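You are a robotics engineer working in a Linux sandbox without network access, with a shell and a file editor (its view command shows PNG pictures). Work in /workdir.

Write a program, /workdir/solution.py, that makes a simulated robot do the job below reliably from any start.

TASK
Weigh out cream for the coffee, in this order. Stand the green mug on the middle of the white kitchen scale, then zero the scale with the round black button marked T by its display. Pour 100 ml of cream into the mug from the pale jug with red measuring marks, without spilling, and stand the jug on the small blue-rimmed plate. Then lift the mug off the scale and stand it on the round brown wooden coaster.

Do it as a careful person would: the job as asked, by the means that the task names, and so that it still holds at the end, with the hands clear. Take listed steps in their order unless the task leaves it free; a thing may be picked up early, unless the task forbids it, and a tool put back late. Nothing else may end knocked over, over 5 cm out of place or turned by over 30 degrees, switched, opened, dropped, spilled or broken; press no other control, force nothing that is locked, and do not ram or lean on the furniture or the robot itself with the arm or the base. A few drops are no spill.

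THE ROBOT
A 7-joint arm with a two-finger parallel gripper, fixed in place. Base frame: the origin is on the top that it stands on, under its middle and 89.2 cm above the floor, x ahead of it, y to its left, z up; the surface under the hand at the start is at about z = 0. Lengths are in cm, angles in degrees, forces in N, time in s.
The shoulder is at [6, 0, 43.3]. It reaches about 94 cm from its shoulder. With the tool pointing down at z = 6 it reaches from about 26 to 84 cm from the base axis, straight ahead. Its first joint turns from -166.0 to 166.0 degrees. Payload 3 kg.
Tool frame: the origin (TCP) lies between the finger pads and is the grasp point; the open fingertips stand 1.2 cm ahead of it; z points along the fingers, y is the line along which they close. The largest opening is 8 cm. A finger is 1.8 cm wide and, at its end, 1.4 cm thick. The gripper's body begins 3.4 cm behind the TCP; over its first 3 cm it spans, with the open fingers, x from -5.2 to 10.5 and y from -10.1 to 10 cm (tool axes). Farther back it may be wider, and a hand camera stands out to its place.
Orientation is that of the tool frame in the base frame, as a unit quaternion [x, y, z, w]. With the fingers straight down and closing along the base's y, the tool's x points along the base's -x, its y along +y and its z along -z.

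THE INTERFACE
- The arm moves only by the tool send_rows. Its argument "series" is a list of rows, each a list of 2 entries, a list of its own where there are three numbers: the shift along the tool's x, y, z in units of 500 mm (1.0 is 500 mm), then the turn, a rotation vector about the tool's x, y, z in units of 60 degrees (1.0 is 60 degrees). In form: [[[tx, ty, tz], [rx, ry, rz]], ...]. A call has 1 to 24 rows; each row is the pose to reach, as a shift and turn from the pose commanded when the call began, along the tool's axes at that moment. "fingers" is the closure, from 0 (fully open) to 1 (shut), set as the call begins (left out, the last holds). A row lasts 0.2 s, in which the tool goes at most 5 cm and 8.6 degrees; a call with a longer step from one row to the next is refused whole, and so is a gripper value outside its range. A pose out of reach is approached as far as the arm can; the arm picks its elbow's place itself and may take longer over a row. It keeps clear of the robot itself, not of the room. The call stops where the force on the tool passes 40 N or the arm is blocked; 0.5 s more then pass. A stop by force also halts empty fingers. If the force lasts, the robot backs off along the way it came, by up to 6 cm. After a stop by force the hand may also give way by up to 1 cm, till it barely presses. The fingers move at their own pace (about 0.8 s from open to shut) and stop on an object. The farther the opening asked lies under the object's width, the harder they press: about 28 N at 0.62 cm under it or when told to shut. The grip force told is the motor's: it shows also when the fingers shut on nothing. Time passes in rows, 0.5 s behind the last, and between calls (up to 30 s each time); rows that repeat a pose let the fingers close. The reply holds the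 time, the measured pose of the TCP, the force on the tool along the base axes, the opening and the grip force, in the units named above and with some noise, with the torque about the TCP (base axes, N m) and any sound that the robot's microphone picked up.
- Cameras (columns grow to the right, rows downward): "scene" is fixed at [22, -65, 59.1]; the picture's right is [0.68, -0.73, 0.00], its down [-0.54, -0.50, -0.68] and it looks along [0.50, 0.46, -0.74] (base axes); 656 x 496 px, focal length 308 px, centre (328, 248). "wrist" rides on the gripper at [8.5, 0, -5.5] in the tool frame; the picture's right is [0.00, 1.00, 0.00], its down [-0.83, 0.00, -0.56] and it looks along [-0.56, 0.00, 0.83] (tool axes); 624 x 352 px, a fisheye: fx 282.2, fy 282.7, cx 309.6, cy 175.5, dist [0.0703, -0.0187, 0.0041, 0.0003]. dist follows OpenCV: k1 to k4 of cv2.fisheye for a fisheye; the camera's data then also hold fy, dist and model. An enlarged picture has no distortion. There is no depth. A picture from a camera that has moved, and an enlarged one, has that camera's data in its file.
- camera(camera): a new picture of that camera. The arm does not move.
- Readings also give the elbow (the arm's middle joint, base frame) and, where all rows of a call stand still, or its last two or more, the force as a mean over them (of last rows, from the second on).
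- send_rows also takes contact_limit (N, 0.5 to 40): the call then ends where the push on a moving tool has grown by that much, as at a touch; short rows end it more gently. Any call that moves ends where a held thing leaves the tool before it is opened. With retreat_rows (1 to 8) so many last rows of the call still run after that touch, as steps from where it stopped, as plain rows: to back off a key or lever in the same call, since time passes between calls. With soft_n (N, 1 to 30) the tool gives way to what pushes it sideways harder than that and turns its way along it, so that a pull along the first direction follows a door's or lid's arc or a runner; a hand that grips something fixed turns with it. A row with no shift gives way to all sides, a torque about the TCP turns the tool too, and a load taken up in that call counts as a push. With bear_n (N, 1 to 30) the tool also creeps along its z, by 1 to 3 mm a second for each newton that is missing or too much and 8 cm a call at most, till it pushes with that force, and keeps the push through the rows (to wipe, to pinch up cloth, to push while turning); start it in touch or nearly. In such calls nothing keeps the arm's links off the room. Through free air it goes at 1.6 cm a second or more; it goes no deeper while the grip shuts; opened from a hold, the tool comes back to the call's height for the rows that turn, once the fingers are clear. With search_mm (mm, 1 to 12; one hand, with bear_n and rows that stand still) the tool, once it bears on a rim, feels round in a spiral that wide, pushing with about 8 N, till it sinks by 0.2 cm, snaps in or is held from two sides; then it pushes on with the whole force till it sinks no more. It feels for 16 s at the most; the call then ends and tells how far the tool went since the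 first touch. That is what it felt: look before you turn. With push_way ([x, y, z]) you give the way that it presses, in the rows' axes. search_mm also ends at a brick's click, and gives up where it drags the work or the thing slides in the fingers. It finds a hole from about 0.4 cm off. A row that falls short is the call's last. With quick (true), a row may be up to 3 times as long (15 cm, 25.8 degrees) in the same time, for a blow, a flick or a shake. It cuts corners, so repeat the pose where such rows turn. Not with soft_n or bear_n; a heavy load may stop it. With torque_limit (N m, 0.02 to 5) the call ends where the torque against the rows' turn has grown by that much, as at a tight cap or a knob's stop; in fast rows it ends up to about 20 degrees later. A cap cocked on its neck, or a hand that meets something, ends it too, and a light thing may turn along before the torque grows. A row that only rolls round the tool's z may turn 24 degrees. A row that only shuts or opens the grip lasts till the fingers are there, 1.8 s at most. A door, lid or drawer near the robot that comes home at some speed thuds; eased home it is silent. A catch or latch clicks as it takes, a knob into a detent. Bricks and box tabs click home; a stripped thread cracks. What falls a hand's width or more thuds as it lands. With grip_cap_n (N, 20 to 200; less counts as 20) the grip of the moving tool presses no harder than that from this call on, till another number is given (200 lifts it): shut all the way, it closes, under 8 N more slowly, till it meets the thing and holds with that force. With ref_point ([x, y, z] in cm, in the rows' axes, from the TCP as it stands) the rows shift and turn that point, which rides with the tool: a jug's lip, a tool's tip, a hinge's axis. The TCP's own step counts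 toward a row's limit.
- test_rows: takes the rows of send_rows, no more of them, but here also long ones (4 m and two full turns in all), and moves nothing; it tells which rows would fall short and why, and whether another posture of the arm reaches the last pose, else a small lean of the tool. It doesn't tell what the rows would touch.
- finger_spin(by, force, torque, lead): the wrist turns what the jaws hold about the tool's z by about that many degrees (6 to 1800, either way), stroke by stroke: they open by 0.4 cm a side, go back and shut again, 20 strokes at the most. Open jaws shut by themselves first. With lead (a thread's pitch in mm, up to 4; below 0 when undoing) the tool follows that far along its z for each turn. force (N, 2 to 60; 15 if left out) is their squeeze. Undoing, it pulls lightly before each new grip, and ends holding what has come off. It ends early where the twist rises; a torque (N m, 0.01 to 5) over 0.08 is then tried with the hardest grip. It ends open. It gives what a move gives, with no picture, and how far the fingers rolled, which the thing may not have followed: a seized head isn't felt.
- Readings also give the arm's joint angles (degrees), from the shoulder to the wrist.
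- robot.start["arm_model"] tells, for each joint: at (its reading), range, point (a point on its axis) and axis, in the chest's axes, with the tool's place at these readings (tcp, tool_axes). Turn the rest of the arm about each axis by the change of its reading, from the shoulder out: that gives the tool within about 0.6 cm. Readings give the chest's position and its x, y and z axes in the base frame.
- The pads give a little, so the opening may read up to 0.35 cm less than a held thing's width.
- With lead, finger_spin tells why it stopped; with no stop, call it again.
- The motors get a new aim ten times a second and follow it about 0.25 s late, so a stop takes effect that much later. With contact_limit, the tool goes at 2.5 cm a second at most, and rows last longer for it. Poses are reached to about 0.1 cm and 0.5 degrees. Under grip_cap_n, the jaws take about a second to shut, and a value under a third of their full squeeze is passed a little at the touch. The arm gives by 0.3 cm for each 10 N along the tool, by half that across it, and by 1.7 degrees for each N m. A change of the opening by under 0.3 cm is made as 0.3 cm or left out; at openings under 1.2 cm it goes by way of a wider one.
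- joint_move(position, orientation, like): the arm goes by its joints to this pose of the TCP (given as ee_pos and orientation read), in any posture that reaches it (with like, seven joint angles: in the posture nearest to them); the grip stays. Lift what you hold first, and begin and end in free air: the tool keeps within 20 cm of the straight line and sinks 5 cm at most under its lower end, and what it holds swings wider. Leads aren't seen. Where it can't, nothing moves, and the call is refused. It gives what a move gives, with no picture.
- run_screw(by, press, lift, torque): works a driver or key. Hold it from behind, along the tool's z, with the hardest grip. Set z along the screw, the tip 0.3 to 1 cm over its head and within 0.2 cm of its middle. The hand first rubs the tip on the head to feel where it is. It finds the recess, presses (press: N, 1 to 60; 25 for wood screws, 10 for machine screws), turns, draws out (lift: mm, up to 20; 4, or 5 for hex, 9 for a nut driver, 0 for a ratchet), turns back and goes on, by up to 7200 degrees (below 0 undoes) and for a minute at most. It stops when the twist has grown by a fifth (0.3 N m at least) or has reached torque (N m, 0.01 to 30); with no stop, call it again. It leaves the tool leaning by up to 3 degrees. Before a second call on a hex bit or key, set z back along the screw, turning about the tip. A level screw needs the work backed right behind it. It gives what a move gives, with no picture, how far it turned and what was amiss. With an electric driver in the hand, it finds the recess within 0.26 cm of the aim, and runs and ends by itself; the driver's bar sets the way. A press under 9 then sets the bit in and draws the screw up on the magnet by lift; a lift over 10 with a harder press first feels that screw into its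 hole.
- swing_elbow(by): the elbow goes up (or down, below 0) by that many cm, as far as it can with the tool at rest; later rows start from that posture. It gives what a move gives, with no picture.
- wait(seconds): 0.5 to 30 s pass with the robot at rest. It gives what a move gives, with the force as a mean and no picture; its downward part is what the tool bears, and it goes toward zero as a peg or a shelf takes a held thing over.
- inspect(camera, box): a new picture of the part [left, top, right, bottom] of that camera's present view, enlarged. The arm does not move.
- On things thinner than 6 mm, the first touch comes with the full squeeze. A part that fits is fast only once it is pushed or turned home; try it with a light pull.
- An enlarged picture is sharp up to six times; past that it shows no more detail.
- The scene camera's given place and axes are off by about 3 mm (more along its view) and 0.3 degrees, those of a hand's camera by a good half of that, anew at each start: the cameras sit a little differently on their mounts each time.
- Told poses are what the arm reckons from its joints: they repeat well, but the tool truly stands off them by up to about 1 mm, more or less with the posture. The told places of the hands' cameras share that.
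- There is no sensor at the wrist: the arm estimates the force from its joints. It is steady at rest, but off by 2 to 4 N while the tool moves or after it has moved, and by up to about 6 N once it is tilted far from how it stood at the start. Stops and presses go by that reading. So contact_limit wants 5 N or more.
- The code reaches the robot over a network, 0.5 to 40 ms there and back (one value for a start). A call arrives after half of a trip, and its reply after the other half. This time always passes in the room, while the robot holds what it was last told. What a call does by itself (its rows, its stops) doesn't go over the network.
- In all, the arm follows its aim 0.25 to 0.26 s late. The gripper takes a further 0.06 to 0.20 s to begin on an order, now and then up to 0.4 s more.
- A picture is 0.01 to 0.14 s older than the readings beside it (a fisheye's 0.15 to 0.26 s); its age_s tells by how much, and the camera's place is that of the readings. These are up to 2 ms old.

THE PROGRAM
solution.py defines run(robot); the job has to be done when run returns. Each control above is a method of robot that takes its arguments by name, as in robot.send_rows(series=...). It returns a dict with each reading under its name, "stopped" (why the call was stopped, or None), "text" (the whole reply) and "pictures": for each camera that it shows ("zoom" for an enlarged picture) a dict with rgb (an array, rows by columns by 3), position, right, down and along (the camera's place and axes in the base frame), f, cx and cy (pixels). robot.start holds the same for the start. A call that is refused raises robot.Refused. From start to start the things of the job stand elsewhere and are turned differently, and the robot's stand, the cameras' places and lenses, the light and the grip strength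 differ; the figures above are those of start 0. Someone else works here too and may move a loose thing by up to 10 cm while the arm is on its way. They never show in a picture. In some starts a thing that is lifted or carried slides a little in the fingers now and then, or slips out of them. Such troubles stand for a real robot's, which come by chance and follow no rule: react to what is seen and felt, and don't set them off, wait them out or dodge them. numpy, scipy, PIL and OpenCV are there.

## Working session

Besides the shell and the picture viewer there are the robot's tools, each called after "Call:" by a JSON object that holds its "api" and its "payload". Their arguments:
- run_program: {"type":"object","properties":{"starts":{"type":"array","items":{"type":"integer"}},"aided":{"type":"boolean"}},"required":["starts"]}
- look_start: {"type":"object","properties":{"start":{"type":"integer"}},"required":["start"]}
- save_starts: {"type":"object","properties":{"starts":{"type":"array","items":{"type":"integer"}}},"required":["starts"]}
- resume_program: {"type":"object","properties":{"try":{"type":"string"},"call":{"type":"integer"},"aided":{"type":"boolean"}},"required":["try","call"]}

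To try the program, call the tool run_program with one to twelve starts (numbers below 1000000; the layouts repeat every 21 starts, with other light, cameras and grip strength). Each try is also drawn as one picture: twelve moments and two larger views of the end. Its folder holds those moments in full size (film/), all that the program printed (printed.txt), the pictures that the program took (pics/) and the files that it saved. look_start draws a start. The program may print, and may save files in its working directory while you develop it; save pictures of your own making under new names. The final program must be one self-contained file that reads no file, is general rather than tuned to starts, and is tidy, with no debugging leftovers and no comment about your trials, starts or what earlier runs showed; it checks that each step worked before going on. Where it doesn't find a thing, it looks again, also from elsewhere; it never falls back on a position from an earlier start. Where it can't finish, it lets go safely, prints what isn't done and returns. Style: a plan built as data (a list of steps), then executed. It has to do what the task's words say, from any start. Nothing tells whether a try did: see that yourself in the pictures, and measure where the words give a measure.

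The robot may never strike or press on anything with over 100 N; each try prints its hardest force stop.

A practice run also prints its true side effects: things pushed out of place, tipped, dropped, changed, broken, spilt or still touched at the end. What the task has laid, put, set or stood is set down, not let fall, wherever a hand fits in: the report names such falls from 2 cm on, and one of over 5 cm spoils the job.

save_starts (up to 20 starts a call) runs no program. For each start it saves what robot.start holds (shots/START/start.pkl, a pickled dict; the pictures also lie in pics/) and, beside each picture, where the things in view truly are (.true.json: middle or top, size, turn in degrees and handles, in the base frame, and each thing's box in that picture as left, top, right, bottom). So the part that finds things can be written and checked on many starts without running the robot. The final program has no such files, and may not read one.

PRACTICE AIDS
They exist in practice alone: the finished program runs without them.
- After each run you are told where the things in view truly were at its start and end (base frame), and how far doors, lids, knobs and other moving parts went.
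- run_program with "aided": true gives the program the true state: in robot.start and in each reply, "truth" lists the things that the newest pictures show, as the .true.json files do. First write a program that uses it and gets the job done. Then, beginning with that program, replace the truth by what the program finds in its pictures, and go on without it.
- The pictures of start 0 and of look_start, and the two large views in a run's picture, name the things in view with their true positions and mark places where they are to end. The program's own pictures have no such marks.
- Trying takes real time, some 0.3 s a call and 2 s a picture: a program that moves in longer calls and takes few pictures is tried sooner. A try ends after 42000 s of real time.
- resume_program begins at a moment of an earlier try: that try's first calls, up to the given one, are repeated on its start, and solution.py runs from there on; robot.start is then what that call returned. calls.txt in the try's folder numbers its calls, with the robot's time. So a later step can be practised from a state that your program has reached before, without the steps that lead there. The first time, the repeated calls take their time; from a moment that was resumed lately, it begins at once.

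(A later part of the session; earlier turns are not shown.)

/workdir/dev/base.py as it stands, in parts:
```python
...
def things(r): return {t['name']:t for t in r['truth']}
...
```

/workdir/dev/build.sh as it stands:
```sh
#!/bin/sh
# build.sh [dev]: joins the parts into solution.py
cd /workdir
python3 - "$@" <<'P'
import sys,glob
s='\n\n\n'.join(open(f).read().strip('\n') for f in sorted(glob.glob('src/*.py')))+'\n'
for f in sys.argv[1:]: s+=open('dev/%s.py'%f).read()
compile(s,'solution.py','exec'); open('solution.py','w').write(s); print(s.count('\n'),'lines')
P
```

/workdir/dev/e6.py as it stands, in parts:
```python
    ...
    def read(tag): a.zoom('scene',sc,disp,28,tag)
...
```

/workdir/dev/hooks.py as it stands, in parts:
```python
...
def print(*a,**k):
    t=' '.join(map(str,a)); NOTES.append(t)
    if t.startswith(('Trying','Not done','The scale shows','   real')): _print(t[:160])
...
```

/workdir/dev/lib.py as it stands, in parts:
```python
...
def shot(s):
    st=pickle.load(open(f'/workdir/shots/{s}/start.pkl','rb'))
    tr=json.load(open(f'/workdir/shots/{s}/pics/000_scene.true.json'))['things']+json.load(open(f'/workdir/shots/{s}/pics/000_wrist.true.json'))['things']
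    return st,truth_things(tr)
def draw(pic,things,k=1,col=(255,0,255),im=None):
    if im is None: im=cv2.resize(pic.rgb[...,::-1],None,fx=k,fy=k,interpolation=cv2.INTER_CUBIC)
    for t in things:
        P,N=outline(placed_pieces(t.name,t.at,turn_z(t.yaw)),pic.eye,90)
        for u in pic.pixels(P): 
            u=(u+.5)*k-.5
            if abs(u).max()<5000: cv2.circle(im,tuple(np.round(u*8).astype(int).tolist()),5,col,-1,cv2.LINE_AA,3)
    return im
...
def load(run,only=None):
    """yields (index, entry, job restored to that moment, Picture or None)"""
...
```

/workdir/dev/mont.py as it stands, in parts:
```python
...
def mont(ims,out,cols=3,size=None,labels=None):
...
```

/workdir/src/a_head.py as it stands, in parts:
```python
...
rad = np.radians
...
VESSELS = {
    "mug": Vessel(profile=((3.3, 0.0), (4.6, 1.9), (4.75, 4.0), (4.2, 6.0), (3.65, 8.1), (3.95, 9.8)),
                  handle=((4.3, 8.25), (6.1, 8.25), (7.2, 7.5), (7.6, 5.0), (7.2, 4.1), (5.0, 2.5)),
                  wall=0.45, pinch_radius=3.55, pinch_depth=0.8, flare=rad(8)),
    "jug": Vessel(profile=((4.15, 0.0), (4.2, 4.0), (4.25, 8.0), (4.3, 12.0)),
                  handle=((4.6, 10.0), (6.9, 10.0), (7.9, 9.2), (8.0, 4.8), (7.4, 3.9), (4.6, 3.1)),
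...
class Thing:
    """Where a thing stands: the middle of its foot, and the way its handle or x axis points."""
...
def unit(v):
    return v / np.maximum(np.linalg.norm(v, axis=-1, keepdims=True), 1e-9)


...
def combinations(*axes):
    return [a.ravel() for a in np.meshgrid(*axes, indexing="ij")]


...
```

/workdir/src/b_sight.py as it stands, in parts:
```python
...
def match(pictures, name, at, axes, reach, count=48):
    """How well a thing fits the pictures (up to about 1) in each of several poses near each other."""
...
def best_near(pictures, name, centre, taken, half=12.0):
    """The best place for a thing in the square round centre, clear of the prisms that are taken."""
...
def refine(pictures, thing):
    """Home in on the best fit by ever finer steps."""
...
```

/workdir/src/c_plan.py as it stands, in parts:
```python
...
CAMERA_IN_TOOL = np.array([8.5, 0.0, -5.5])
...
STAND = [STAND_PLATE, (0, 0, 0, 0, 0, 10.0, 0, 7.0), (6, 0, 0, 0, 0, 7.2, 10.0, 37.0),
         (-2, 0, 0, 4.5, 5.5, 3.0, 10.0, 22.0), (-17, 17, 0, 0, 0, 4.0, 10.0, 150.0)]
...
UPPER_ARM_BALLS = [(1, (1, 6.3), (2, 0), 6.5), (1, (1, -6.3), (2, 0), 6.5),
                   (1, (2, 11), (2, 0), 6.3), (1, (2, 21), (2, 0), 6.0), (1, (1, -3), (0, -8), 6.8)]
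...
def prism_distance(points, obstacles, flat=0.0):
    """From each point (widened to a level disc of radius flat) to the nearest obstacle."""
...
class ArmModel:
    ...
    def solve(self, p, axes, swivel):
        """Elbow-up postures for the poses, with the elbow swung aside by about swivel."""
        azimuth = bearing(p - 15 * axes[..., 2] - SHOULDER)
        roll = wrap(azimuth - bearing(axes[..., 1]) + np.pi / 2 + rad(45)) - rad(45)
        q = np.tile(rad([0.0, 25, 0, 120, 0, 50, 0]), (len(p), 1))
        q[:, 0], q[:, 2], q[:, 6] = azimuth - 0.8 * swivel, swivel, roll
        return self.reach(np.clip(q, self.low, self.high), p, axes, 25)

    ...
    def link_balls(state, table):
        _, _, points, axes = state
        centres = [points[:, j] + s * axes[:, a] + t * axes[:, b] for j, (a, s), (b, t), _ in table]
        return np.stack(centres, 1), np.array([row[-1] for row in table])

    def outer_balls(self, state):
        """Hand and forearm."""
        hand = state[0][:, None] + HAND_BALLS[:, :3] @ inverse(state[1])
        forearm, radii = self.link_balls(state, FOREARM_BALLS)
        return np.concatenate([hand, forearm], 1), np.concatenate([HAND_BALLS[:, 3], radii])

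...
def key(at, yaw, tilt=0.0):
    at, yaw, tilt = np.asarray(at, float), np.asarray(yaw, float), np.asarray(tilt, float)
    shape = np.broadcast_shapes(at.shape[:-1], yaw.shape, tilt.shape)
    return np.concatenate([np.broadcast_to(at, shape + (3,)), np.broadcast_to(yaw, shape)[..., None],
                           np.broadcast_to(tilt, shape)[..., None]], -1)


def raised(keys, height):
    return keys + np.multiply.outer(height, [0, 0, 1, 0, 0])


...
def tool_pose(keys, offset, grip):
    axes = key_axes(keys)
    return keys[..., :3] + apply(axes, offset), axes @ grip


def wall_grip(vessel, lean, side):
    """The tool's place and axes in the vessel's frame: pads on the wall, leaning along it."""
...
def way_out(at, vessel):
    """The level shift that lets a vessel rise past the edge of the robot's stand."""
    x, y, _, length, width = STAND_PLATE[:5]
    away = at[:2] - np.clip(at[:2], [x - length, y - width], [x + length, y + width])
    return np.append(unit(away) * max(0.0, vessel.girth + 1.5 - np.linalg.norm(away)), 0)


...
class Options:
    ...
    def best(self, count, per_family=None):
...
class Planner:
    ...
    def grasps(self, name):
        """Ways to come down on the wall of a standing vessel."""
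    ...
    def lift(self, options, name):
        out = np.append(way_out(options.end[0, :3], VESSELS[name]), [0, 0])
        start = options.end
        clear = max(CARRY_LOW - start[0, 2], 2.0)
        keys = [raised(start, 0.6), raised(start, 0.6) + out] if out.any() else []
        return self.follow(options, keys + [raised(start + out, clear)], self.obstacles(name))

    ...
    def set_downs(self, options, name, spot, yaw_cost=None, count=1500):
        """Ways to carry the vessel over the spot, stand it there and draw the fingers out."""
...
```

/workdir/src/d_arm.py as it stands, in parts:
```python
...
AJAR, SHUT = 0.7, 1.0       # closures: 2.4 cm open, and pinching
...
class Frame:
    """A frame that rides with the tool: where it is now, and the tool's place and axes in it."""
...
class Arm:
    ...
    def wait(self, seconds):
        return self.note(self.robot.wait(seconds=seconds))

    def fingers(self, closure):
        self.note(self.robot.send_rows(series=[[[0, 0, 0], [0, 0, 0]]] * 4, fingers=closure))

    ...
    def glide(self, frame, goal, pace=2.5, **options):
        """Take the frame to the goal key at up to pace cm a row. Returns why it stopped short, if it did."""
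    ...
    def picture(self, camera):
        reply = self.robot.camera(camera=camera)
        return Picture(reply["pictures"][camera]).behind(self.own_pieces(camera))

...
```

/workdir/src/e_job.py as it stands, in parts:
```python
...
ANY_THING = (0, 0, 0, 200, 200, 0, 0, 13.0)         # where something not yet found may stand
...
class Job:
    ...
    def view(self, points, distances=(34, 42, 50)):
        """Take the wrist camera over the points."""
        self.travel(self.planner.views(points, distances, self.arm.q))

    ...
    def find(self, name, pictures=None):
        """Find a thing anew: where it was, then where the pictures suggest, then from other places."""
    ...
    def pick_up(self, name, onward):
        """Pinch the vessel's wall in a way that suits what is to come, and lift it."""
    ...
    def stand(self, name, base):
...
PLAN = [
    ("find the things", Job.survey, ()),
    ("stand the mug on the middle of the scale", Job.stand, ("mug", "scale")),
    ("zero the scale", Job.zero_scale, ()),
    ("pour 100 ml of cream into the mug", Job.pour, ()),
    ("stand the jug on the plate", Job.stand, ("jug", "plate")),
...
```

```bash
cd /workdir && for s in 4 7 8 9 12 14; do echo "== $s"; grep "hang\]\|truth\]\|stopped\]\|Trying\|test\]\|heard\|reach" runs/016_start$s/notes.txt | cut -c1-170 | head -22; done
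```

```text
== 4
   [hang] mug [0.4 0.2 0.6] tilt 7 of 0 z 3.9 gap 0.51 38.1 t 19.1
   [hang] mug [0.7 0.3 0. ] tilt 0 of 0 z 1.8 gap 2.4 0.1 t 29.4
   [hang] mug [-0.4 -0.  -2.2] tilt 3 of 1 z 4.2 gap 0.51 38.0 t 44.9
   [truth] coaster moved [ 9.1 84.   0. ] -> [ 7.3 89.3  0. ] yaw 121->122 tilt 0 t 50.3 tcp [11.7, 81.56, 11.98]
   [hang] mug [-1.1  1.  -3.5] tilt 16 of 0 z 4.0 gap 0.36 37.4 t 50.3
Trying to mug to coaster: there is no way on with the mug held like this.
   [hang] mug [ 0.3 -0.2 -2.7] tilt 4 of 1 z 4.8 gap 0.36 38.4 t 57.9
   [hang] mug [-0.1 -0.1 -2.9] tilt 0 of 1 z 4.8 gap 0.36 38.3 t 60.7
== 7
   [hang] mug [ 0.1 -0.1  0.5] tilt 6 of 0 z 4.0 gap 0.74 43.8 t 13.9
   [hang] mug [ 0.3  0.  -0. ] tilt 0 of 0 z 1.8 gap 2.36 0.0 t 26.1
   [hang] mug [-0.5  0.5 -1.5] tilt 10 of 0 z 3.9 gap 0.59 44.0 t 43.7
Trying to mug to coaster: the mug did not come to stand where it should.
== 8
   [hang] mug [ 0.2 -0.1  0.5] tilt 7 of 0 z 4.0 gap 0.82 23.3 t 14.8
   [hang] mug [ 0.4 -0.2  0.1] tilt 0 of 0 z 1.8 gap 2.42 0.0 t 24.6
   [hang] mug [ 0.2 -0.   0.5] tilt 8 of 0 z 4.0 gap 0.85 23.3 t 41.4
   [hang] mug [ 0.8 -0.7 -0.1] tilt 0 of 0 z 0.9 gap 2.43 0.1 t 56.6
   [hang] mug [ 0.2 -0.2  0.6] tilt 7 of 0 z 4.0 gap 0.83 22.8 t 78.1
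   [hang] mug [ 0.4 -0.2 -0. ] tilt 0 of 0 z 1.8 gap 2.42 0.1 t 88.7
   [hang] mug [ 0.4 -0.6  0.8] tilt 10 of 0 z 4.0 gap 0.53 22.8 t 105.9
   [hang] mug [ 0.4 -2.3  0. ] tilt 0 of 0 z 0.8 gap 2.42 0.0 t 121.4
== 9
   [hang] mug [0.4 0.  0.6] tilt 10 of 0 z 4.0 gap 0.78 27.6 t 14.9
   [hang] mug [ 1.6  3.6 -3.3] tilt 72 of 0 z 4.3 gap 0.0 22.0 t 19.5
   [stopped] send_rows stopped in row 17: the held thing left the tool; the commanded pose is now the measured one t 19.5
Trying to mug to scale: a move was cut short (stopped in row 17: the held thing left the tool; the commanded pose is now the measured one).
Trying to mug to scale: a move was cut short (the arm fell short).
Trying to mug to scale: a move was cut short (the arm fell short).
Trying to mug to scale: a move was cut short (the arm fell short).
Trying to mug to scale: a move was cut short (the arm fell short).
== 12
   [hang] mug [ 0.2 -0.2  0.7] tilt 8 of 0 z 4.0 gap 0.78 25.0 t 13.6
   [hang] mug [ 0.3 -0.2  0. ] tilt 0 of 0 z 1.8 gap 2.37 0.0 t 23.9
   [hang] mug [0.2 0.2 0.7] tilt 7 of 0 z 4.0 gap 0.82 24.3 t 42.6
Trying to mug to coaster: there is no way on with the mug held like this.
   [hang] mug [0.4 0.2 0. ] tilt 0 of 0 z 1.8 gap 2.42 0.1 t 52.0
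   [hang] mug [0.2 0.3 0.8] tilt 8 of 0 z 4.0 gap 0.78 25.2 t 67.0
Trying to mug to coaster: there is no way on with the mug held like this.
   [hang] mug [0.3 0.2 0.1] tilt 0 of 0 z 1.7 gap 2.37 0.1 t 76.6
   [hang] mug [0.3 0.2 0.8] tilt 8 of 0 z 4.0 gap 0.78 24.5 t 91.5
Trying to mug to coaster: there is no way on with the mug held like this.
   [hang] mug [0.3 0.3 0. ] tilt 0 of 0 z 1.8 gap 2.37 0.0 t 101.2
   [hang] mug [0.2 0.4 0.8] tilt 8 of 0 z 4.0 gap 0.73 25.0 t 116.2
Trying to mug to coaster: there is no way on with the mug held like this.
   [hang] mug [0.4 0.3 0.1] tilt 0 of 0 z 1.7 gap 2.44 0.0 t 125.9
   [hang] mug [0.2 0.5 0.6] tilt 7 of 0 z 4.0 gap 0.69 25.2 t 140.8
Trying to mug to coaster: there is no way on with the mug held like this.
   [hang] mug [0.3 0.4 0. ] tilt 0 of 0 z 1.8 gap 2.39 0.0 t 150.7
== 14
   [hang] mug [ 0.2 -0.   0.5] tilt 8 of 0 z 4.0 gap 0.81 28.6 t 12.5
   [hang] mug [ 0.5 -0.   0. ] tilt 0 of 0 z 1.8 gap 2.41 0.1 t 22.6
   [hang] mug [0.1 0.  0.5] tilt 6 of 0 z 4.0 gap 0.77 29.4 t 41.3
   [hang] mug [ 0.4 -0.   0. ] tilt 0 of 0 z 0.8 gap 2.37 0.0 t 59.4
   [hang] mug [ 0.  -0.3 -0. ] tilt 0 of 0 z 4.0 gap 0.94 28.9 t 80.5
   [hang] mug [ 0.2 -0.1  0.7] tilt 7 of 0 z 4.0 gap 0.83 29.3 t 113.2
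   [hang] mug [ 0.1 -0.1 -0. ] tilt 0 of 0 z 0.8 gap 2.43 0.1 t 128.4
```

View /workdir/runs/016_start9/film.png

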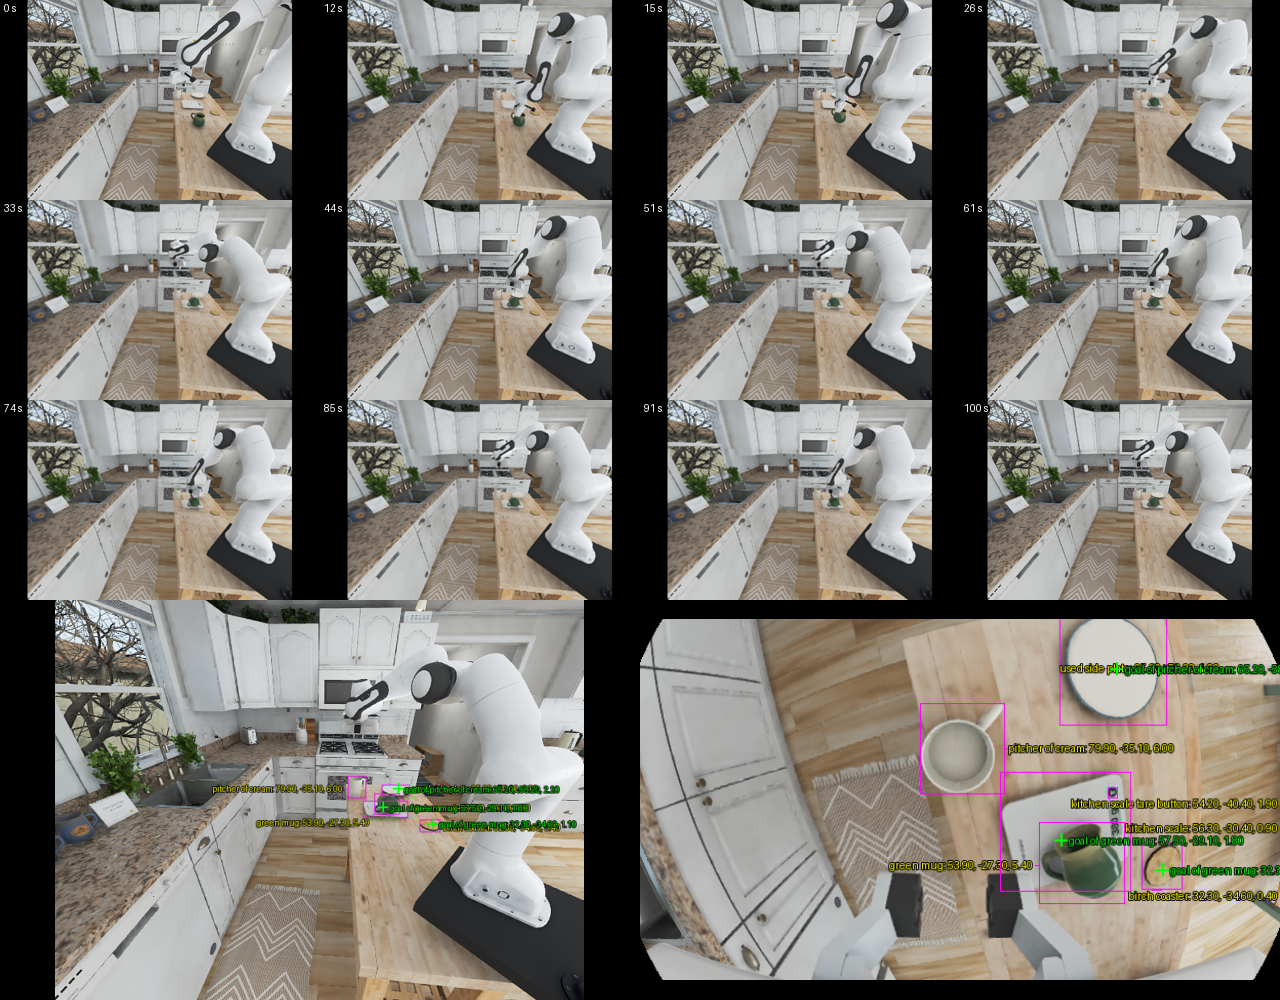

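```bash
cd /workdir && cat > dev/exp2.py <<'E'

def survey(s):
    for n in ("scale","plate","mug","coaster","jug"):
        if n in TRUTH: s.things[n]=replace(TRUTH[n],score=.5)
    for n in ("scale","plate","mug","coaster","jug"):
        if n not in s.things:
            s.view(s.things['scale'].at[None],(60,52)); s.picture('wrist')
            if n in TRUTH: s.things[n]=replace(TRUTH[n],score=.5)
            else: s.find(n)
def cycles(s,name,count):
    arm=s.arm; done=0
    for k in range(count+3):
        if done>=count: break
        s.picture('wrist'); t=TRUTH[name]
        if t.score>8: print('Not done: tipped',name); return
        s.things[name]=replace(t,at=t.at*[1,1,0] if t.at[2]<.4 else t.at)
        try: s.pick_up(name,lambda o:o)
        except Trouble as e:
            print('   pick:',e)
            if not s.hold:
                arm.wait(2); f=Frame(key(arm.p,0.),np.zeros(3),arm.axes); arm.glide(f,raised(f.key,max(0,19-arm.p[2]))); continue
        done+=1; h=s.hold; home=h.key.copy(); home[2]=4.5; print('   cycle',name,k,'t',arm.time)
        step=np.append(unit((s.things['scale'].at-home[:3])*[1,1,0])*4,[0,0])
        for g in [home,home+step,home,home+step,home]:
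            if arm.gap<.12: break
            arm.glide(h,g,1.5)
        if arm.gap>.12: arm.glide(h,raised(home,-5.2),.4,contact_limit=6)
        arm.fingers(AJAR); s.hold=None; arm.glide(h,raised(h.key,8))
PLAN[:]=[('survey',survey,()),('mug',cycles,('mug',5)),('jug',cycles,('jug',3))]
E
sh dev/build.sh hooks crutch exp2
```

```text
1564 lines
```

Call:
{"api": "run_program", "payload": {"starts": [4,7,8,9,25,28,29,30,31,32], "aided": true}}

```text
start 4: the program ran to its end; ended at 223 s after 139 calls; force stops 0; side effects: none; picture: runs/017_start4/film.png
truly, at the start (base frame, cm): green mug middle [30.0, 71.7, 4.9], turned 99.0 degrees; kitchen scale pan top [20.1, 52.3, 1.8], turned -90.0 degrees; kitchen scale tare button middle [9.7, 46.8, 1.9], slid to -0.0 (shut 0.0, open 0.2); pitcher of cream middle [27.8, 19.9, 6.0], turned 40.0 degrees; used side plate middle [1.1, 28.7, 1.0], turned 153.0 degrees; birch coaster middle [9.1, 84.0, 0.4], turned 121.0 degrees
truly, at the end (base frame, cm): green mug middle [30.1, 71.7, 4.9], turned 95.0 degrees; kitchen scale pan top [20.1, 52.3, 1.8], turned -90.0 degrees; kitchen scale tare button middle [9.7, 46.8, 1.9], slid to -0.0 (shut 0.0, open 0.2); pitcher of cream middle [28.5, 20.8, 6.0], turned 41.0 degrees; used side plate middle [1.1, 28.7, 1.0], turned 153.0 degrees; birch coaster middle [9.1, 84.0, 0.4], turned 121.0 degrees; kitchen scale middle [18.3, 52.3, 0.9], turned -90.0 degrees
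truly, parts that move: kitchen scale tare button slides from 0 (shut) to 2 (open) mm: -0 at the start, -0 to -0 on the way, -0 at the end
   real 592 s, cpu 2 s, sim 223 s, calls 139

start 7: the program ran to its end; ended at 190 s after 129 calls; force stops 1, the hardest at 40 N; side effects: none; picture: runs/017_start7/film.png
truly, at the start (base frame, cm): green mug middle [23.5, 16.8, 4.9], turned -157.0 degrees; kitchen scale pan top [52.8, 10.1, 1.8], turned 0.0 degrees; kitchen scale tare button middle [58.3, -0.3, 1.9], slid to -0.0 (shut 0.0, open 0.2); pitcher of cream middle [74.3, 14.2, 6.0], turned -156.0 degrees; used side plate middle [83.5, -11.6, 1.0], turned 8.0 degrees; birch coaster middle [32.4, -10.2, 0.4], turned -139.0 degrees; kitchen scale middle [52.8, 8.3, 0.9], turned 0.0 degrees
truly, at the end (base frame, cm): green mug middle [24.3, 17.1, 4.9], turned -154.0 degrees; kitchen scale pan top [52.8, 10.1, 1.8], turned 0.0 degrees; kitchen scale tare button middle [58.3, -0.3, 1.9], slid to -0.0 (shut 0.0, open 0.2); pitcher of cream middle [73.5, 16.9, 6.0], turned -166.0 degrees; used side plate middle [83.5, -11.6, 1.0], turned 8.0 degrees; birch coaster middle [32.4, -10.2, 0.4], turned -139.0 degrees; kitchen scale middle [52.8, 8.3, 0.9], turned 0.0 degrees
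truly, parts that move: kitchen scale tare button slides from 0 (shut) to 2 (open) mm: -0 at the start, -0 to -0 on the way, -0 at the end
   real 590 s, cpu 2 s, sim 190 s, calls 129

start 8: the program ran to its end; ended at 209 s after 144 calls; force stops 0; side effects: none; picture: runs/017_start8/film.png
truly, at the start (base frame, cm): green mug middle [13.3, 31.6, 4.9], turned 158.0 degrees; kitchen scale pan top [38.2, 27.0, 1.8], turned 45.0 degrees; pitcher of cream middle [48.0, 54.5, 6.0], turned 69.0 degrees; used side plate middle [74.0, 43.6, 1.0], turned 3.0 degrees; birch coaster middle [28.6, -0.6, 0.4], turned -137.0 degrees
truly, at the end (base frame, cm): green mug middle [18.4, 26.4, 4.9], turned 161.0 degrees; kitchen scale tare button middle [49.4, 23.5, 1.9], slid to -0.0 (shut 0.0, open 0.2); pitcher of cream middle [47.1, 55.4, 6.0], turned 69.0 degrees; used side plate middle [74.0, 43.6, 1.0], turned 3.0 degrees; birch coaster middle [28.6, -0.6, 0.4], turned -137.0 degrees; kitchen scale middle [39.5, 25.7, 0.9], turned 45.0 degrees
truly, parts that move: kitchen scale tare button slides from 0 (shut) to 2 (open) mm: -0 at the start, -0 to -0 on the way, -0 at the end
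   real 988 s, cpu 3 s, sim 209 s, calls 144

start 9: the program ran to its end; ended at 205 s after 138 calls; force stops 0; side effects: none; picture: runs/017_start9/film.png
truly, at the start (base frame, cm): green mug middle [36.0, -5.9, 4.9], turned -4.0 degrees; kitchen scale pan top [57.4, -29.0, 1.8], turned -45.0 degrees; kitchen scale tare button middle [54.0, -40.2, 1.9], slid to -0.0 (shut 0.0, open 0.2); pitcher of cream middle [79.9, -35.1, 6.0], turned -101.0 degrees; used side plate middle [65.2, -58.2, 1.0], turned 64.0 degrees; birch coaster middle [32.3, -34.6, 0.4], turned 155.0 degrees
truly, at the end (base frame, cm): green mug middle [33.0, -4.7, 4.9], turned 23.0 degrees; kitchen scale pan top [57.4, -29.0, 1.8], turned -45.0 degrees; kitchen scale tare button middle [54.0, -40.2, 1.9], slid to -0.0 (shut 0.0, open 0.2); pitcher of cream middle [78.7, -34.9, 6.0], turned -101.0 degrees; used side plate middle [65.2, -58.2, 1.0], turned 64.0 degrees; birch coaster middle [32.3, -34.6, 0.4], turned 155.0 degrees; kitchen scale middle [56.2, -30.2, 0.9], turned -45.0 degrees
truly, parts that move: kitchen scale tare button slides from 0 (shut) to 2 (open) mm: -0 at the start, -0 to -0 on the way, -0 at the end
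   real 543 s, cpu 2 s, sim 205 s, calls 138

start 25: the program ran to its end; ended at 216 s after 138 calls; force stops 0; side effects: none; picture: runs/017_start25/film.png
truly, at the start (base frame, cm): green mug middle [30.0, 71.7, 4.9], turned 99.0 degrees; kitchen scale pan top [20.1, 52.3, 1.8], turned -90.0 degrees; kitchen scale tare button middle [9.7, 46.8, 1.9], slid to -0.0 (shut 0.0, open 0.2); pitcher of cream middle [27.8, 19.9, 6.0], turned 40.0 degrees; used side plate middle [1.1, 28.7, 1.0], turned 153.0 degrees; birch coaster middle [9.1, 84.0, 0.4], turned 121.0 degrees; kitchen scale middle [18.3, 52.3, 0.9], turned -90.0 degrees
truly, at the end (base frame, cm): green mug middle [30.2, 71.5, 4.9], turned 92.0 degrees; kitchen scale pan top [20.1, 52.3, 1.8], turned -90.0 degrees; kitchen scale tare button middle [9.7, 46.8, 1.9], slid to -0.0 (shut 0.0, open 0.2); pitcher of cream middle [28.1, 21.3, 6.0], turned 44.0 degrees; used side plate middle [1.1, 28.7, 1.0], turned 153.0 degrees; birch coaster middle [9.1, 84.0, 0.4], turned 121.0 degrees; kitchen scale middle [18.3, 52.3, 0.9], turned -90.0 degrees
truly, parts that move: kitchen scale tare button slides from 0 (shut) to 2 (open) mm: -0 at the start, -0 to -0 on the way, -0 at the end
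   real 595 s, cpu 2 s, sim 216 s, calls 138

start 28: the program ran to its end; ended at 220 s after 149 calls; force stops 0; side effects: none; picture: runs/017_start28/film.png
truly, at the start (base frame, cm): green mug middle [23.5, 16.8, 4.9], turned -157.0 degrees; kitchen scale pan top [52.8, 10.1, 1.8], turned 0.0 degrees; kitchen scale tare button middle [58.3, -0.3, 1.9], slid to -0.0 (shut 0.0, open 0.2); pitcher of cream middle [74.3, 14.2, 6.0], turned -156.0 degrees; used side plate middle [83.5, -11.6, 1.0], turned 8.0 degrees; birch coaster middle [32.4, -10.2, 0.4], turned -139.0 degrees
truly, at the end (base frame, cm): green mug middle [28.6, 9.7, 4.9], turned -157.0 degrees; kitchen scale pan top [52.8, 10.1, 1.8], turned 0.0 degrees; kitchen scale tare button middle [58.3, -0.3, 1.9], slid to -0.0 (shut 0.0, open 0.2); pitcher of cream middle [73.9, 15.1, 6.0], turned -159.0 degrees; used side plate middle [83.5, -11.6, 1.0], turned 8.0 degrees; birch coaster middle [32.4, -10.2, 0.4], turned -139.0 degrees; kitchen scale middle [52.8, 8.3, 0.9], turned 0.0 degrees
truly, parts that move: kitchen scale tare button slides from 0 (shut) to 2 (open) mm: -0 at the start, -0 to -0 on the way, -0 at the end
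   real 966 s, cpu 3 s, sim 220 s, calls 149

start 29: the program ran to its end; ended at 190 s after 130 calls; force stops 0; side effects: none; picture: runs/017_start29/film.png
truly, at the start (base frame, cm): green mug middle [13.3, 31.6, 4.9], turned 158.0 degrees; kitchen scale pan top [38.2, 27.0, 1.8], turned 45.0 degrees; kitchen scale tare button middle [49.4, 23.5, 1.9], slid to -0.0 (shut 0.0, open 0.2); pitcher of cream middle [48.0, 54.5, 6.0], turned 69.0 degrees; used side plate middle [74.0, 43.5, 1.0], turned 3.0 degrees; birch coaster middle [28.6, -0.6, 0.4], turned -137.0 degrees; kitchen scale middle [39.5, 25.7, 0.9], turned 45.0 degrees
truly, at the end (base frame, cm): green mug middle [14.4, 32.5, 4.9], turned 161.0 degrees; kitchen scale pan top [38.2, 27.0, 1.8], turned 45.0 degrees; kitchen scale tare button middle [49.4, 23.5, 1.9], slid to -0.0 (shut 0.0, open 0.2); pitcher of cream middle [48.8, 54.3, 6.0], turned 73.0 degrees; used side plate middle [74.0, 43.5, 1.0], turned 3.0 degrees; birch coaster middle [28.6, -0.6, 0.4], turned -137.0 degrees; kitchen scale middle [39.5, 25.7, 0.9], turned 45.0 degrees
truly, parts that move: kitchen scale tare button slides from 0 (shut) to 2 (open) mm: -0 at the start, -0 to -0 on the way, -0 at the end
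   real 485 s, cpu 2 s, sim 190 s, calls 130

start 30: the program ran to its end; ended at 202 s after 136 calls; force stops 2, the hardest at 40 N; side effects: none; picture: runs/017_start30/film.png
truly, at the start (base frame, cm): green mug middle [36.0, -5.9, 4.9], turned -4.0 degrees; kitchen scale pan top [57.4, -29.0, 1.8], turned -45.0 degrees; kitchen scale tare button middle [54.0, -40.2, 1.9], slid to -0.0 (shut 0.0, open 0.2); pitcher of cream middle [79.8, -35.2, 6.0], turned -101.0 degrees; used side plate middle [65.2, -58.3, 1.0], turned 64.0 degrees; birch coaster middle [32.2, -34.6, 0.4], turned 155.0 degrees
truly, at the end (base frame, cm): green mug middle [33.7, -5.0, 4.9], turned 27.0 degrees; kitchen scale pan top [57.4, -29.0, 1.8], turned -45.0 degrees; kitchen scale tare button middle [54.0, -40.2, 1.9], slid to -0.0 (shut 0.0, open 0.2); pitcher of cream middle [78.7, -35.1, 6.0], turned -108.0 degrees; used side plate middle [65.2, -58.3, 1.0], turned 64.0 degrees; birch coaster middle [32.2, -34.6, 0.4], turned 155.0 degrees; kitchen scale middle [56.1, -30.3, 0.9], turned -45.0 degrees
truly, parts that move: kitchen scale tare button slides from 0 (shut) to 2 (open) mm: -0 at the start, -0 to -0 on the way, -0 at the end
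   real 549 s, cpu 2 s, sim 202 s, calls 136

start 31: the program ran to its end; ended at 215 s after 140 calls; force stops 1, the hardest at 40 N; side effects: none; picture: runs/017_start31/film.png
truly, at the start (base frame, cm): green mug middle [32.5, -3.0, 4.9], turned -83.0 degrees; kitchen scale pan top [46.3, -24.9, 1.8], turned -45.0 degrees; kitchen scale tare button middle [42.9, -36.2, 1.9], slid to -0.0 (shut 0.0, open 0.2); pitcher of cream middle [76.8, -41.2, 6.0], turned -139.0 degrees; used side plate middle [52.3, -54.5, 1.0], turned 25.0 degrees; birch coaster middle [23.3, -17.0, 0.4], turned 111.0 degrees; kitchen scale middle [45.1, -26.2, 0.9], turned -45.0 degrees
truly, at the end (base frame, cm): green mug middle [32.7, -2.2, 4.9], turned -82.0 degrees; kitchen scale pan top [46.3, -24.9, 1.8], turned -45.0 degrees; kitchen scale tare button middle [42.9, -36.2, 1.9], slid to -0.0 (shut 0.0, open 0.2); pitcher of cream middle [76.5, -40.8, 6.0], turned -130.0 degrees; used side plate middle [52.3, -54.5, 1.0], turned 25.0 degrees; birch coaster middle [23.3, -17.0, 0.4], turned 111.0 degrees; kitchen scale middle [45.1, -26.2, 0.9], turned -45.0 degrees
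truly, parts that move: kitchen scale tare button slides from 0 (shut) to 2 (open) mm: -0 at the start, -0 to -0 on the way, -0 at the end
   real 554 s, cpu 2 s, sim 215 s, calls 140

start 32: the program ran to its end; ended at 202 s after 136 calls; force stops 0; side effects: none; picture: runs/017_start32/film.png
truly, at the start (base frame, cm): green mug middle [28.2, 26.8, 4.9], turned 101.0 degrees; kitchen scale pan top [46.5, 39.5, 1.8], turned 45.0 degrees; kitchen scale tare button middle [57.7, 36.1, 1.9], slid to -0.0 (shut 0.0, open 0.2); pitcher of cream middle [60.2, 64.2, 6.0], turned -148.0 degrees; used side plate middle [77.5, 33.8, 1.0], turned -38.0 degrees; birch coaster middle [57.3, 15.8, 0.4], turned -79.0 degrees
truly, at the end (base frame, cm): green mug middle [27.6, 26.0, 4.9], turned 103.0 degrees; kitchen scale pan top [46.5, 39.5, 1.8], turned 45.0 degrees; pitcher of cream middle [60.7, 63.4, 6.0], turned -148.0 degrees; used side plate middle [77.5, 33.8, 1.0], turned -38.0 degrees; birch coaster middle [57.3, 15.8, 0.4], turned -79.0 degrees; kitchen scale middle [47.7, 38.2, 0.9], turned 45.0 degrees
truly, parts that move: kitchen scale tare button slides from 0 (shut) to 2 (open) mm: -0 at the start, -0 to -0 on the way, -0 at the end
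   real 524 s, cpu 2 s, sim 202 s, calls 136
```

```bash
cd /workdir && cat > dev/t6.py <<'E'
import re,sys,glob
for d in sorted(glob.glob('/workdir/runs/%s_start*'%sys.argv[1]),key=lambda s:int(s.split('start')[1])):
    out=[]
    for l in open(d+'/notes.txt'):
        m=re.match(r'\s+\[hang\] (\w+) \[(.*)\] tilt (\d+) of (\d+) z (\S+) gap (\S+) (\S+) t (\S+)',l)
        if m:
            v=[float(x) for x in m[2].split()]
            if float(m[6])>1.5: continue
            if v[2]<-.35 or int(m[3])-int(m[4])>4: out.append('%s dz%.1f dy%.1f T%s z%s g%s t%s'%(m[1][0],v[2],v[1],m[3],m[5],m[6],m[8]))
        elif 'cycle' in l: out.append('|')
        elif 'left the tool' in l and 'stopped]' in l: out.append('OUT')
        elif '[truth]' in l: out.append('MOVED(%s t%s z%s)'%(l.split()[1],l.split(' t ')[1].split()[0],l.split(',')[-1].strip()[:-1]))
    print(d.split('start')[1],' '.join(out))
E
python3 dev/t6.py 017
```

```text
4 | | | | | | | |
7 | | | | m dz-4.0 dy0.3 T0 z4.0 g0.0 t121.0 OUT | | j dz-4.5 dy-0.1 T0 z4.5 g0.0 t137.5 OUT | |
8 MOVED(mug t4.9 z12.76) | | m dz-0.7 dy-0.1 T4 z0.9 g0.37 t57.9 | | | | | |
9 | | | | | | | |
25 | | | | | | j dz-0.4 dy0.0 T7 z4.0 g0.45 t173.8 | j dz-0.4 dy-0.1 T6 z4.0 g0.42 t201.6 |
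28 | m dz-0.7 dy-0.4 T4 z4.5 g0.47 t17.8 | MOVED(mug t60.0 z12.81) | | | | | |
29 | m dz-3.7 dy0.1 T3 z4.0 g0.0 t34.4 OUT | | | | | | |
30 | | | | | | | |
31 | | | | | | | |
32 | | | | | | | |
```

```bash
cd /workdir && export OPENBLAS_NUM_THREADS=1 && cat dev/tplan.py && cat > dev/t7.py <<'E'
exec(open('/workdir/dev/lib.py').read())
st,T=shot(2); M=ArmModel(st); print(np.degrees([M.low,M.high]).round())
for spot in ([21.2,4.7,.8],[22,6.9,.8],[22,12.5,.8]):
  print(spot)
  for lean_d in (24,33,42,48):
    yaw,sg,side,sw=combinations(rad(np.arange(0,360,5)),[-1,1],[-1,1],rad([0,-30,30,-60,60]))
    off,grip=wall_grip(VESSELS['mug'],sg*rad(lean_d),side)
    q,miss,state=M.solve(*tool_pose(key(np.array(spot),yaw),off,grip),sw)
    ends=np.degrees(np.minimum(q-M.low,M.high-q)); c,r=M.outer_balls(state); i,ir=M.link_balls(state,UPPER_ARM_BALLS)
    own=(np.linalg.norm(c[:,:-1,None]-i[:,None],axis=3)-r[:-1,None]-ir).min((1,2)); stand=(prism_distance(c,STAND)-r).min(1)
    cost=M.cost(q,state,[ANY_THING[:6]+(-9,-8)])+np.where(miss<.05,0,np.inf)
    b=np.argsort(cost)[:2]
    print('  lean',lean_d,'reach',(miss<.05).sum(),'ok',np.isfinite(cost).sum(),'sw0 ok',np.isfinite(cost[sw==0]).sum(),*['| yaw %d sg %d side %d sw %d cost %.1f q %s own %.1f stand %.1f'%(np.degrees(yaw[k]),sg[k],side[k],np.degrees(sw[k]),cost[k],np.degrees(q[k]).round().astype(int).tolist(),own[k],stand[k]) for k in b[:1]])
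    k=(miss<.05)&(sw==0); print('      sw0: ends ok',(k&(ends.min(1)>2)).sum(),'own ok',(k&(own>1.5)).sum(),'stand ok',(k&(stand>1.5)).sum(),'of',k.sum(), 'yaws',np.unique(np.degrees(yaw[np.isfinite(cost)&(sw==0)]).round()).astype(int).tolist())
E
python3 dev/t7.py
```

```text
import sys,pickle,json,time
exec(open('src/a_head.py').read()+open('src/c_plan.py').read())
NAMES={'green mug':'mug','pitcher of cream':'jug','used side plate':'plate','birch coaster':'coaster'}
def truth_things(tr):
    T={}
    for t in tr:
        y=rad(t.get('yaw',0))
        if t['name'] in NAMES:
            n=NAMES[t['name']]; off={'mug':1.75,'jug':2.15}.get(n,0)
            T[n]=Thing(n,np.array([*t['centre'][:2],t['foot_top_z'][0]])-off*heading(y),y)
        if t['name']=='kitchen scale pan': T['scale']=Thing('scale',np.array([*t['top'][:2],0])-1.8*heading(y+np.pi/2),y)
    return T
def desc(o):
    if not len(o): return 'NONE'
    b=o.best(1); z=b.grip[0][:,2]
    return 'n=%d cost %.2f lean %.0f handle %.0f q0 %s qend %s'%(len(o),b.cost[0],np.degrees(np.arcsin(z[1])),np.degrees(b.handle[0]),np.degrees(b.first_q[0]).round().astype(int),np.degrees(b.q[0]).round().astype(int))
if __name__=='__main__':
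  for s in map(int,sys.argv[1:]):
    st=pickle.load(open(f'shots/{s}/start.pkl','rb')); T=truth_things(json.load(open(f'shots/{s}/pics/000_scene.true.json'))['things'])
    P=Planner(ArmModel(st),T); t0=time.time()
    g=P.lift(P.grasps('mug').best(150,2),'mug'); sc=T['scale']
    o=P.set_downs(g,'mug',sc.top,lambda h:2*ramp(np.abs(wrap(h-sc.yaw-np.pi/2)),rad(45),rad(130))); print(s,'mug ',desc(o),'%.1fs'%(time.time()-t0)); t0=time.time()
    b=o.best(1); T['mug']=Thing('mug',sc.top,b.end[0,3]+b.handle[0])
    g=P.grasps('jug'); g=P.lift(g.best(250,2),'jug'); o=P.pours(g,None); print(s,'pour',desc(o),'%.1fs'%(time.time()-t0)); t0=time.time()
    o=P.set_downs(o.best(200,3),'jug',T['plate'].top); print(s,'plat',desc(o),'%.1fs'%(time.time()-t0)); t0=time.time()
    if len(o):
        b=o.best(1); T['jug']=Thing('jug',T['plate'].top,b.end[0,3]+b.handle[0])
        k=b.paths[4][0]; print('     vis',[bool(P.wrist_sees_display(k[i:i+1],b.offset,b.grip)[0]) for i in range(2,7)],'h',b.paths[3][0][:,2].max(),b.paths[5][0][:,2].max())
    g=P.lift(P.grasps('mug').best(300,2),'mug'); spot=T['coaster'].top; w=way_out(spot,VESSELS['mug']); spot=spot+unit(w)*max(0,np.linalg.norm(w)-1.5)
    o=P.set_downs(g,'mug',spot); print(s,'coas',desc(o),'%.1fs'%(time.time()-t0))
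[[-164.  -99. -164.    6. -164.  -33. -209.]
 [ 164.   99.  164.  174.  164.  179.  119.]]
[21.2, 4.7, 0.8]
  lean 24 reach 443 ok 166 sw0 ok 38 | yaw 230 sg 1 side 1 sw -59 cost 0.4 q [61, 21, -31, 168, 71, 32, -1] own 8.4 stand 4.7
      sw0: ends ok 70 own ok 94 stand ok 67 of 112 yaws [150, 155, 160, 165, 170, 175, 180, 185, 190, 195, 200, 205, 210, 215, 220, 225, 230, 235, 240]
  lean 33 reach 600 ok 392 sw0 ok 89 | yaw 239 sg 1 side 1 sw -59 cost 0.1 q [61, 24, -35, 164, 61, 42, -4] own 10.1 stand 5.8
      sw0: ends ok 116 own ok 125 stand ok 94 of 138 yaws [90, 95, 100, 105, 110, 115, 120, 125, 130, 135, 140, 145, 150, 155, 160, 165, 170, 175, 180, 185, 190, 195, 200, 205, 210, 215, 220, 225, 230, 235, 240, 245, 250, 255, 260, 265, 270, 275, 280, 285, 290, 295, 300]
  lean 42 reach 737 ok 478 sw0 ok 102 | yaw 250 sg -1 side -1 sw -59 cost 0.0 q [60, 28, -35, 160, 51, 52, -186] own 12.6 stand 5.5
      sw0: ends ok 146 own ok 153 stand ok 102 of 168 yaws [60, 65, 70, 75, 80, 85, 90, 95, 100, 105, 110, 115, 120, 125, 130, 135, 140, 145, 150, 155, 160, 165, 170, 175, 180, 185, 190, 195, 200, 205, 210, 215, 220, 225, 230, 235, 240, 245, 250, 255, 260, 265, 270, 275, 280, 285, 290, 295, 300]
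  lean 48 reach 798 ok 483 sw0 ok 101 | yaw 130 sg 1 side -1 sw 59 cost 0.0 q [-31, 31, 36, 157, -43, 57, 9] own 9.3 stand 5.7
      sw0: ends ok 159 own ok 167 stand ok 101 of 180 yaws [60, 65, 70, 75, 80, 85, 90, 95, 100, 105, 110, 115, 120, 125, 130, 135, 140, 145, 150, 155, 160, 165, 170, 175, 180, 185, 190, 195, 200, 205, 210, 215, 220, 225, 230, 235, 240, 245, 250, 255, 260, 265, 270, 275, 280, 285, 290, 295, 300]
[22, 6.9, 0.8]
  lean 24 reach 585 ok 345 sw0 ok 85 | yaw 225 sg 1 side 1 sw -59 cost 0.2 q [64, 21, -33, 166, 74, 34, 3] own 9.6 stand 5.3
      sw0: ends ok 97 own ok 130 stand ok 113 of 145 yaws [130, 135, 140, 145, 150, 155, 160, 165, 170, 175, 180, 185, 190, 195, 200, 205, 210, 215, 220, 225, 230, 235, 240, 245, 250, 255, 260, 265, 270, 275]
  lean 33 reach 694 ok 462 sw0 ok 107 | yaw 245 sg 1 side 1 sw -59 cost 0.0 q [66, 24, -35, 162, 59, 43, -2] own 11.4 stand 6.5
      sw0: ends ok 135 own ok 155 stand ok 119 of 176 yaws [80, 85, 90, 95, 100, 105, 110, 115, 120, 125, 130, 135, 140, 145, 150, 155, 160, 165, 170, 175, 180, 185, 190, 195, 200, 205, 210, 215, 220, 225, 230, 235, 240, 245, 250, 255, 260, 265, 270, 275, 280, 285, 290, 295, 300]
  lean 42 reach 788 ok 513 sw0 ok 111 | yaw 119 sg -1 side 1 sw 59 cost 0.0 q [-32, 29, 36, 159, -37, 48, -170] own 8.8 stand 6.6
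      sw0: ends ok 160 own ok 164 stand ok 111 of 182 yaws [60, 65, 70, 75, 80, 85, 90, 95, 100, 105, 110, 115, 120, 125, 130, 135, 140, 145, 150, 155, 160, 165, 170, 175, 180, 185, 190, 195, 200, 205, 210, 215, 220, 225, 230, 235, 240, 245, 250, 255, 260, 265, 270, 275, 280, 285, 290, 295, 300]
  lean 48 reach 833 ok 541 sw0 ok 115 | yaw 215 sg 1 side 1 sw -29 cost 0.0 q [15, 23, -9, 160, 59, 50, 5] own 13.9 stand 5.1
      sw0: ends ok 171 own ok 172 stand ok 115 of 187 yaws [55, 60, 65, 70, 75, 80, 85, 90, 95, 100, 105, 110, 115, 120, 125, 130, 135, 140, 145, 150, 155, 160, 165, 170, 175, 180, 185, 190, 195, 200, 205, 210, 215, 220, 225, 230, 235, 240, 245, 250, 255, 260, 265, 270, 275, 280, 285, 290, 295, 300, 305]
[22, 12.5, 0.8]
  lean 24 reach 715 ok 501 sw0 ok 121 | yaw 245 sg 1 side 1 sw -59 cost 0.0 q [77, 22, -31, 162, 66, 34, 6] own 11.9 stand 6.5
      sw0: ends ok 157 own ok 171 stand ok 137 of 189 yaws [60, 65, 70, 95, 100, 105, 110, 115, 120, 125, 130, 135, 140, 145, 150, 155, 160, 165, 170, 175, 180, 185, 190, 195, 200, 205, 210, 215, 220, 225, 230, 235, 240, 245, 250, 255, 260, 265, 270, 275, 280, 285, 290, 295, 300, 305, 310, 315]
  lean 33 reach 808 ok 538 sw0 ok 127 | yaw 275 sg -1 side -1 sw -59 cost 0.0 q [83, 25, -34, 159, 47, 43, -182] own 13.8 stand 5.4
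      sw0: ends ok 180 own ok 175 stand ok 127 of 188 yaws [60, 65, 70, 75, 80, 85, 90, 95, 100, 105, 110, 115, 120, 125, 130, 135, 140, 145, 150, 155, 160, 165, 170, 175, 180, 185, 190, 195, 200, 205, 210, 215, 220, 225, 230, 235, 240, 245, 250, 255, 260, 265, 270, 275, 280, 285, 290, 295, 300, 305, 310]
  lean 42 reach 864 ok 551 sw0 ok 124 | yaw 145 sg 1 side -1 sw 0 cost 0.0 q [38, 23, -3, 156, -10, 43, -14] own 13.0 stand 5.0
      sw0: ends ok 185 own ok 184 stand ok 124 of 195 yaws [60, 65, 70, 75, 80, 85, 90, 95, 100, 105, 110, 115, 120, 125, 130, 135, 140, 145, 150, 155, 160, 165, 170, 175, 180, 185, 190, 195, 200, 205, 210, 215, 220, 225, 230, 235, 240, 245, 250, 255, 260, 265, 270, 275, 280, 285, 290, 295, 300, 305, 310]
  lean 48 reach 906 ok 575 sw0 ok 126 | yaw 145 sg 1 side -1 sw 59 cost 0.0 q [-7, 32, 35, 150, -36, 59, 7] own 13.1 stand 5.1
      sw0: ends ok 188 own ok 187 stand ok 126 of 200 yaws [55, 60, 65, 70, 75, 80, 85, 90, 95, 100, 105, 110, 115, 120, 125, 130, 135, 140, 145, 150, 155, 160, 165, 170, 175, 180, 185, 190, 195, 200, 205, 210, 215, 220, 225, 230, 235, 240, 245, 250, 255, 260, 265, 270, 275, 280, 285, 290, 295, 300, 305, 310, 315]
```

```bash
cd /workdir && export OPENBLAS_NUM_THREADS=1 && cat > dev/t8.py <<'E'
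exec(open('/workdir/dev/lib.py').read())
from collections import Counter
def leans(o): return dict(sorted(Counter(np.abs(np.degrees(np.arcsin(o.grip[:,1,2]))).round().astype(int).tolist()).items()))
f0=Planner.follow
def f(self,o,keys,*a,**k):
    r=f0(self,o,keys,*a,**k); print('     follow',len(keys),leans(o),'->',leans(r)); return r
for s in (2,13):
    st,T=shot(s); P=Planner(ArmModel(st),T); sc=T['scale']; T['mug']=Thing('mug',sc.top,sc.yaw+rad(100)); T['jug']=Thing('jug',T['plate'].top,0)
    Planner.follow=f; print(s)
    g=P.lift(P.grasps('mug').best(300,2),'mug'); spot=T['coaster'].top; print(way_out(spot,VESSELS['mug']))
    o=P.set_downs(g,'mug',spot)
E
python3 dev/t8.py
```

```text
2
     follow 1 {0: 106, 12: 220, 24: 218, 33: 215, 42: 183} -> {0: 106, 12: 205, 24: 201, 33: 175, 42: 154}
     follow 1 {0: 74, 12: 145, 24: 81} -> {0: 74, 12: 145, 24: 81}
[0.05 0.   0.  ]
     follow 4 {0: 49, 12: 625, 24: 826} -> {12: 4, 24: 19}
     follow 4 {0: 98, 12: 1244, 24: 1626} -> {12: 5, 24: 11}
     follow 4 {0: 98, 12: 1238, 24: 1624} -> {12: 3, 24: 9}
     follow 4 {0: 49, 12: 618, 24: 811} -> {}
     follow 4 {0: 98, 12: 1236, 24: 1622} -> {}
     follow 4 {0: 98, 12: 1236, 24: 1622} -> {}
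     follow 3 {12: 12, 24: 39} -> {12: 9, 24: 39}
     follow 1 {12: 9, 24: 39} -> {12: 6}
13
     follow 1 {0: 107, 12: 216, 24: 213, 33: 186, 42: 182} -> {0: 100, 12: 198, 24: 171, 33: 169, 42: 158}
     follow 1 {0: 74, 12: 138, 24: 88} -> {0: 74, 12: 138, 24: 88}
[0. 0. 0.]
     follow 4 {12: 715, 24: 785} -> {12: 11, 24: 51}
     follow 4 {12: 1424, 24: 1534} -> {12: 15, 24: 62}
     follow 4 {12: 1422, 24: 1534} -> {12: 10, 24: 61}
     follow 4 {12: 710, 24: 767} -> {}
     follow 4 {12: 1420, 24: 1534} -> {}
     follow 4 {12: 1420, 24: 1534} -> {}
     follow 1 {12: 36, 24: 174} -> {12: 31, 24: 174}
     follow 1 {12: 31, 24: 174} -> {12: 4}
```

```bash
cd /workdir && export OPENBLAS_NUM_THREADS=1 && cat > dev/t9.py <<'E'
exec(open('/workdir/dev/lib.py').read())
ims=[];lab=[]
for s in (2,9,10):
    got=[(i,e,j,pic) for i,e,j,pic in load('14:%d'%s,lambda i,e:'survey' in e['stack'] and i<30)]
    _,T=shot(s)
    for k in (0,2,-1 if s!=2 else 6):
        i,e,j,pic=got[k]; 
        im=draw(pic,[T['jug']])
        if k not in(0,2):
            at=j.arm.p+j.arm.axes@CAMERA_IN_TOOL; f=max((refine([pic],best_near([pic],'jug',np.array([at[0]+a,at[1]+b,0]),STAND)) for a in(-20,0,20) for b in(-20,0,20)),key=lambda f:f.score); draw(pic,[f],col=(0,0,255),im=im); print(s,f)
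        ims.append(im); lab.append('%d %d'%(s,i))
mont(ims,'dev/m.png',3,(420,260),lab)
E
python3 dev/t9.py
```

```text
2 Thing(name='jug', at=array([ 22.18991607, -63.21283162,   0.        ]), yaw=np.float64(0.0), score=np.float64(0.1796858774590816))
9 Thing(name='jug', at=array([-15.10108494,  17.31397783,   0.        ]), yaw=np.float64(0.0), score=np.float64(0.5155560528790509))
10 Thing(name='jug', at=array([-15.69154028,  17.49259693,   0.        ]), yaw=np.float64(0.0), score=np.float64(0.5281729264692827))
```

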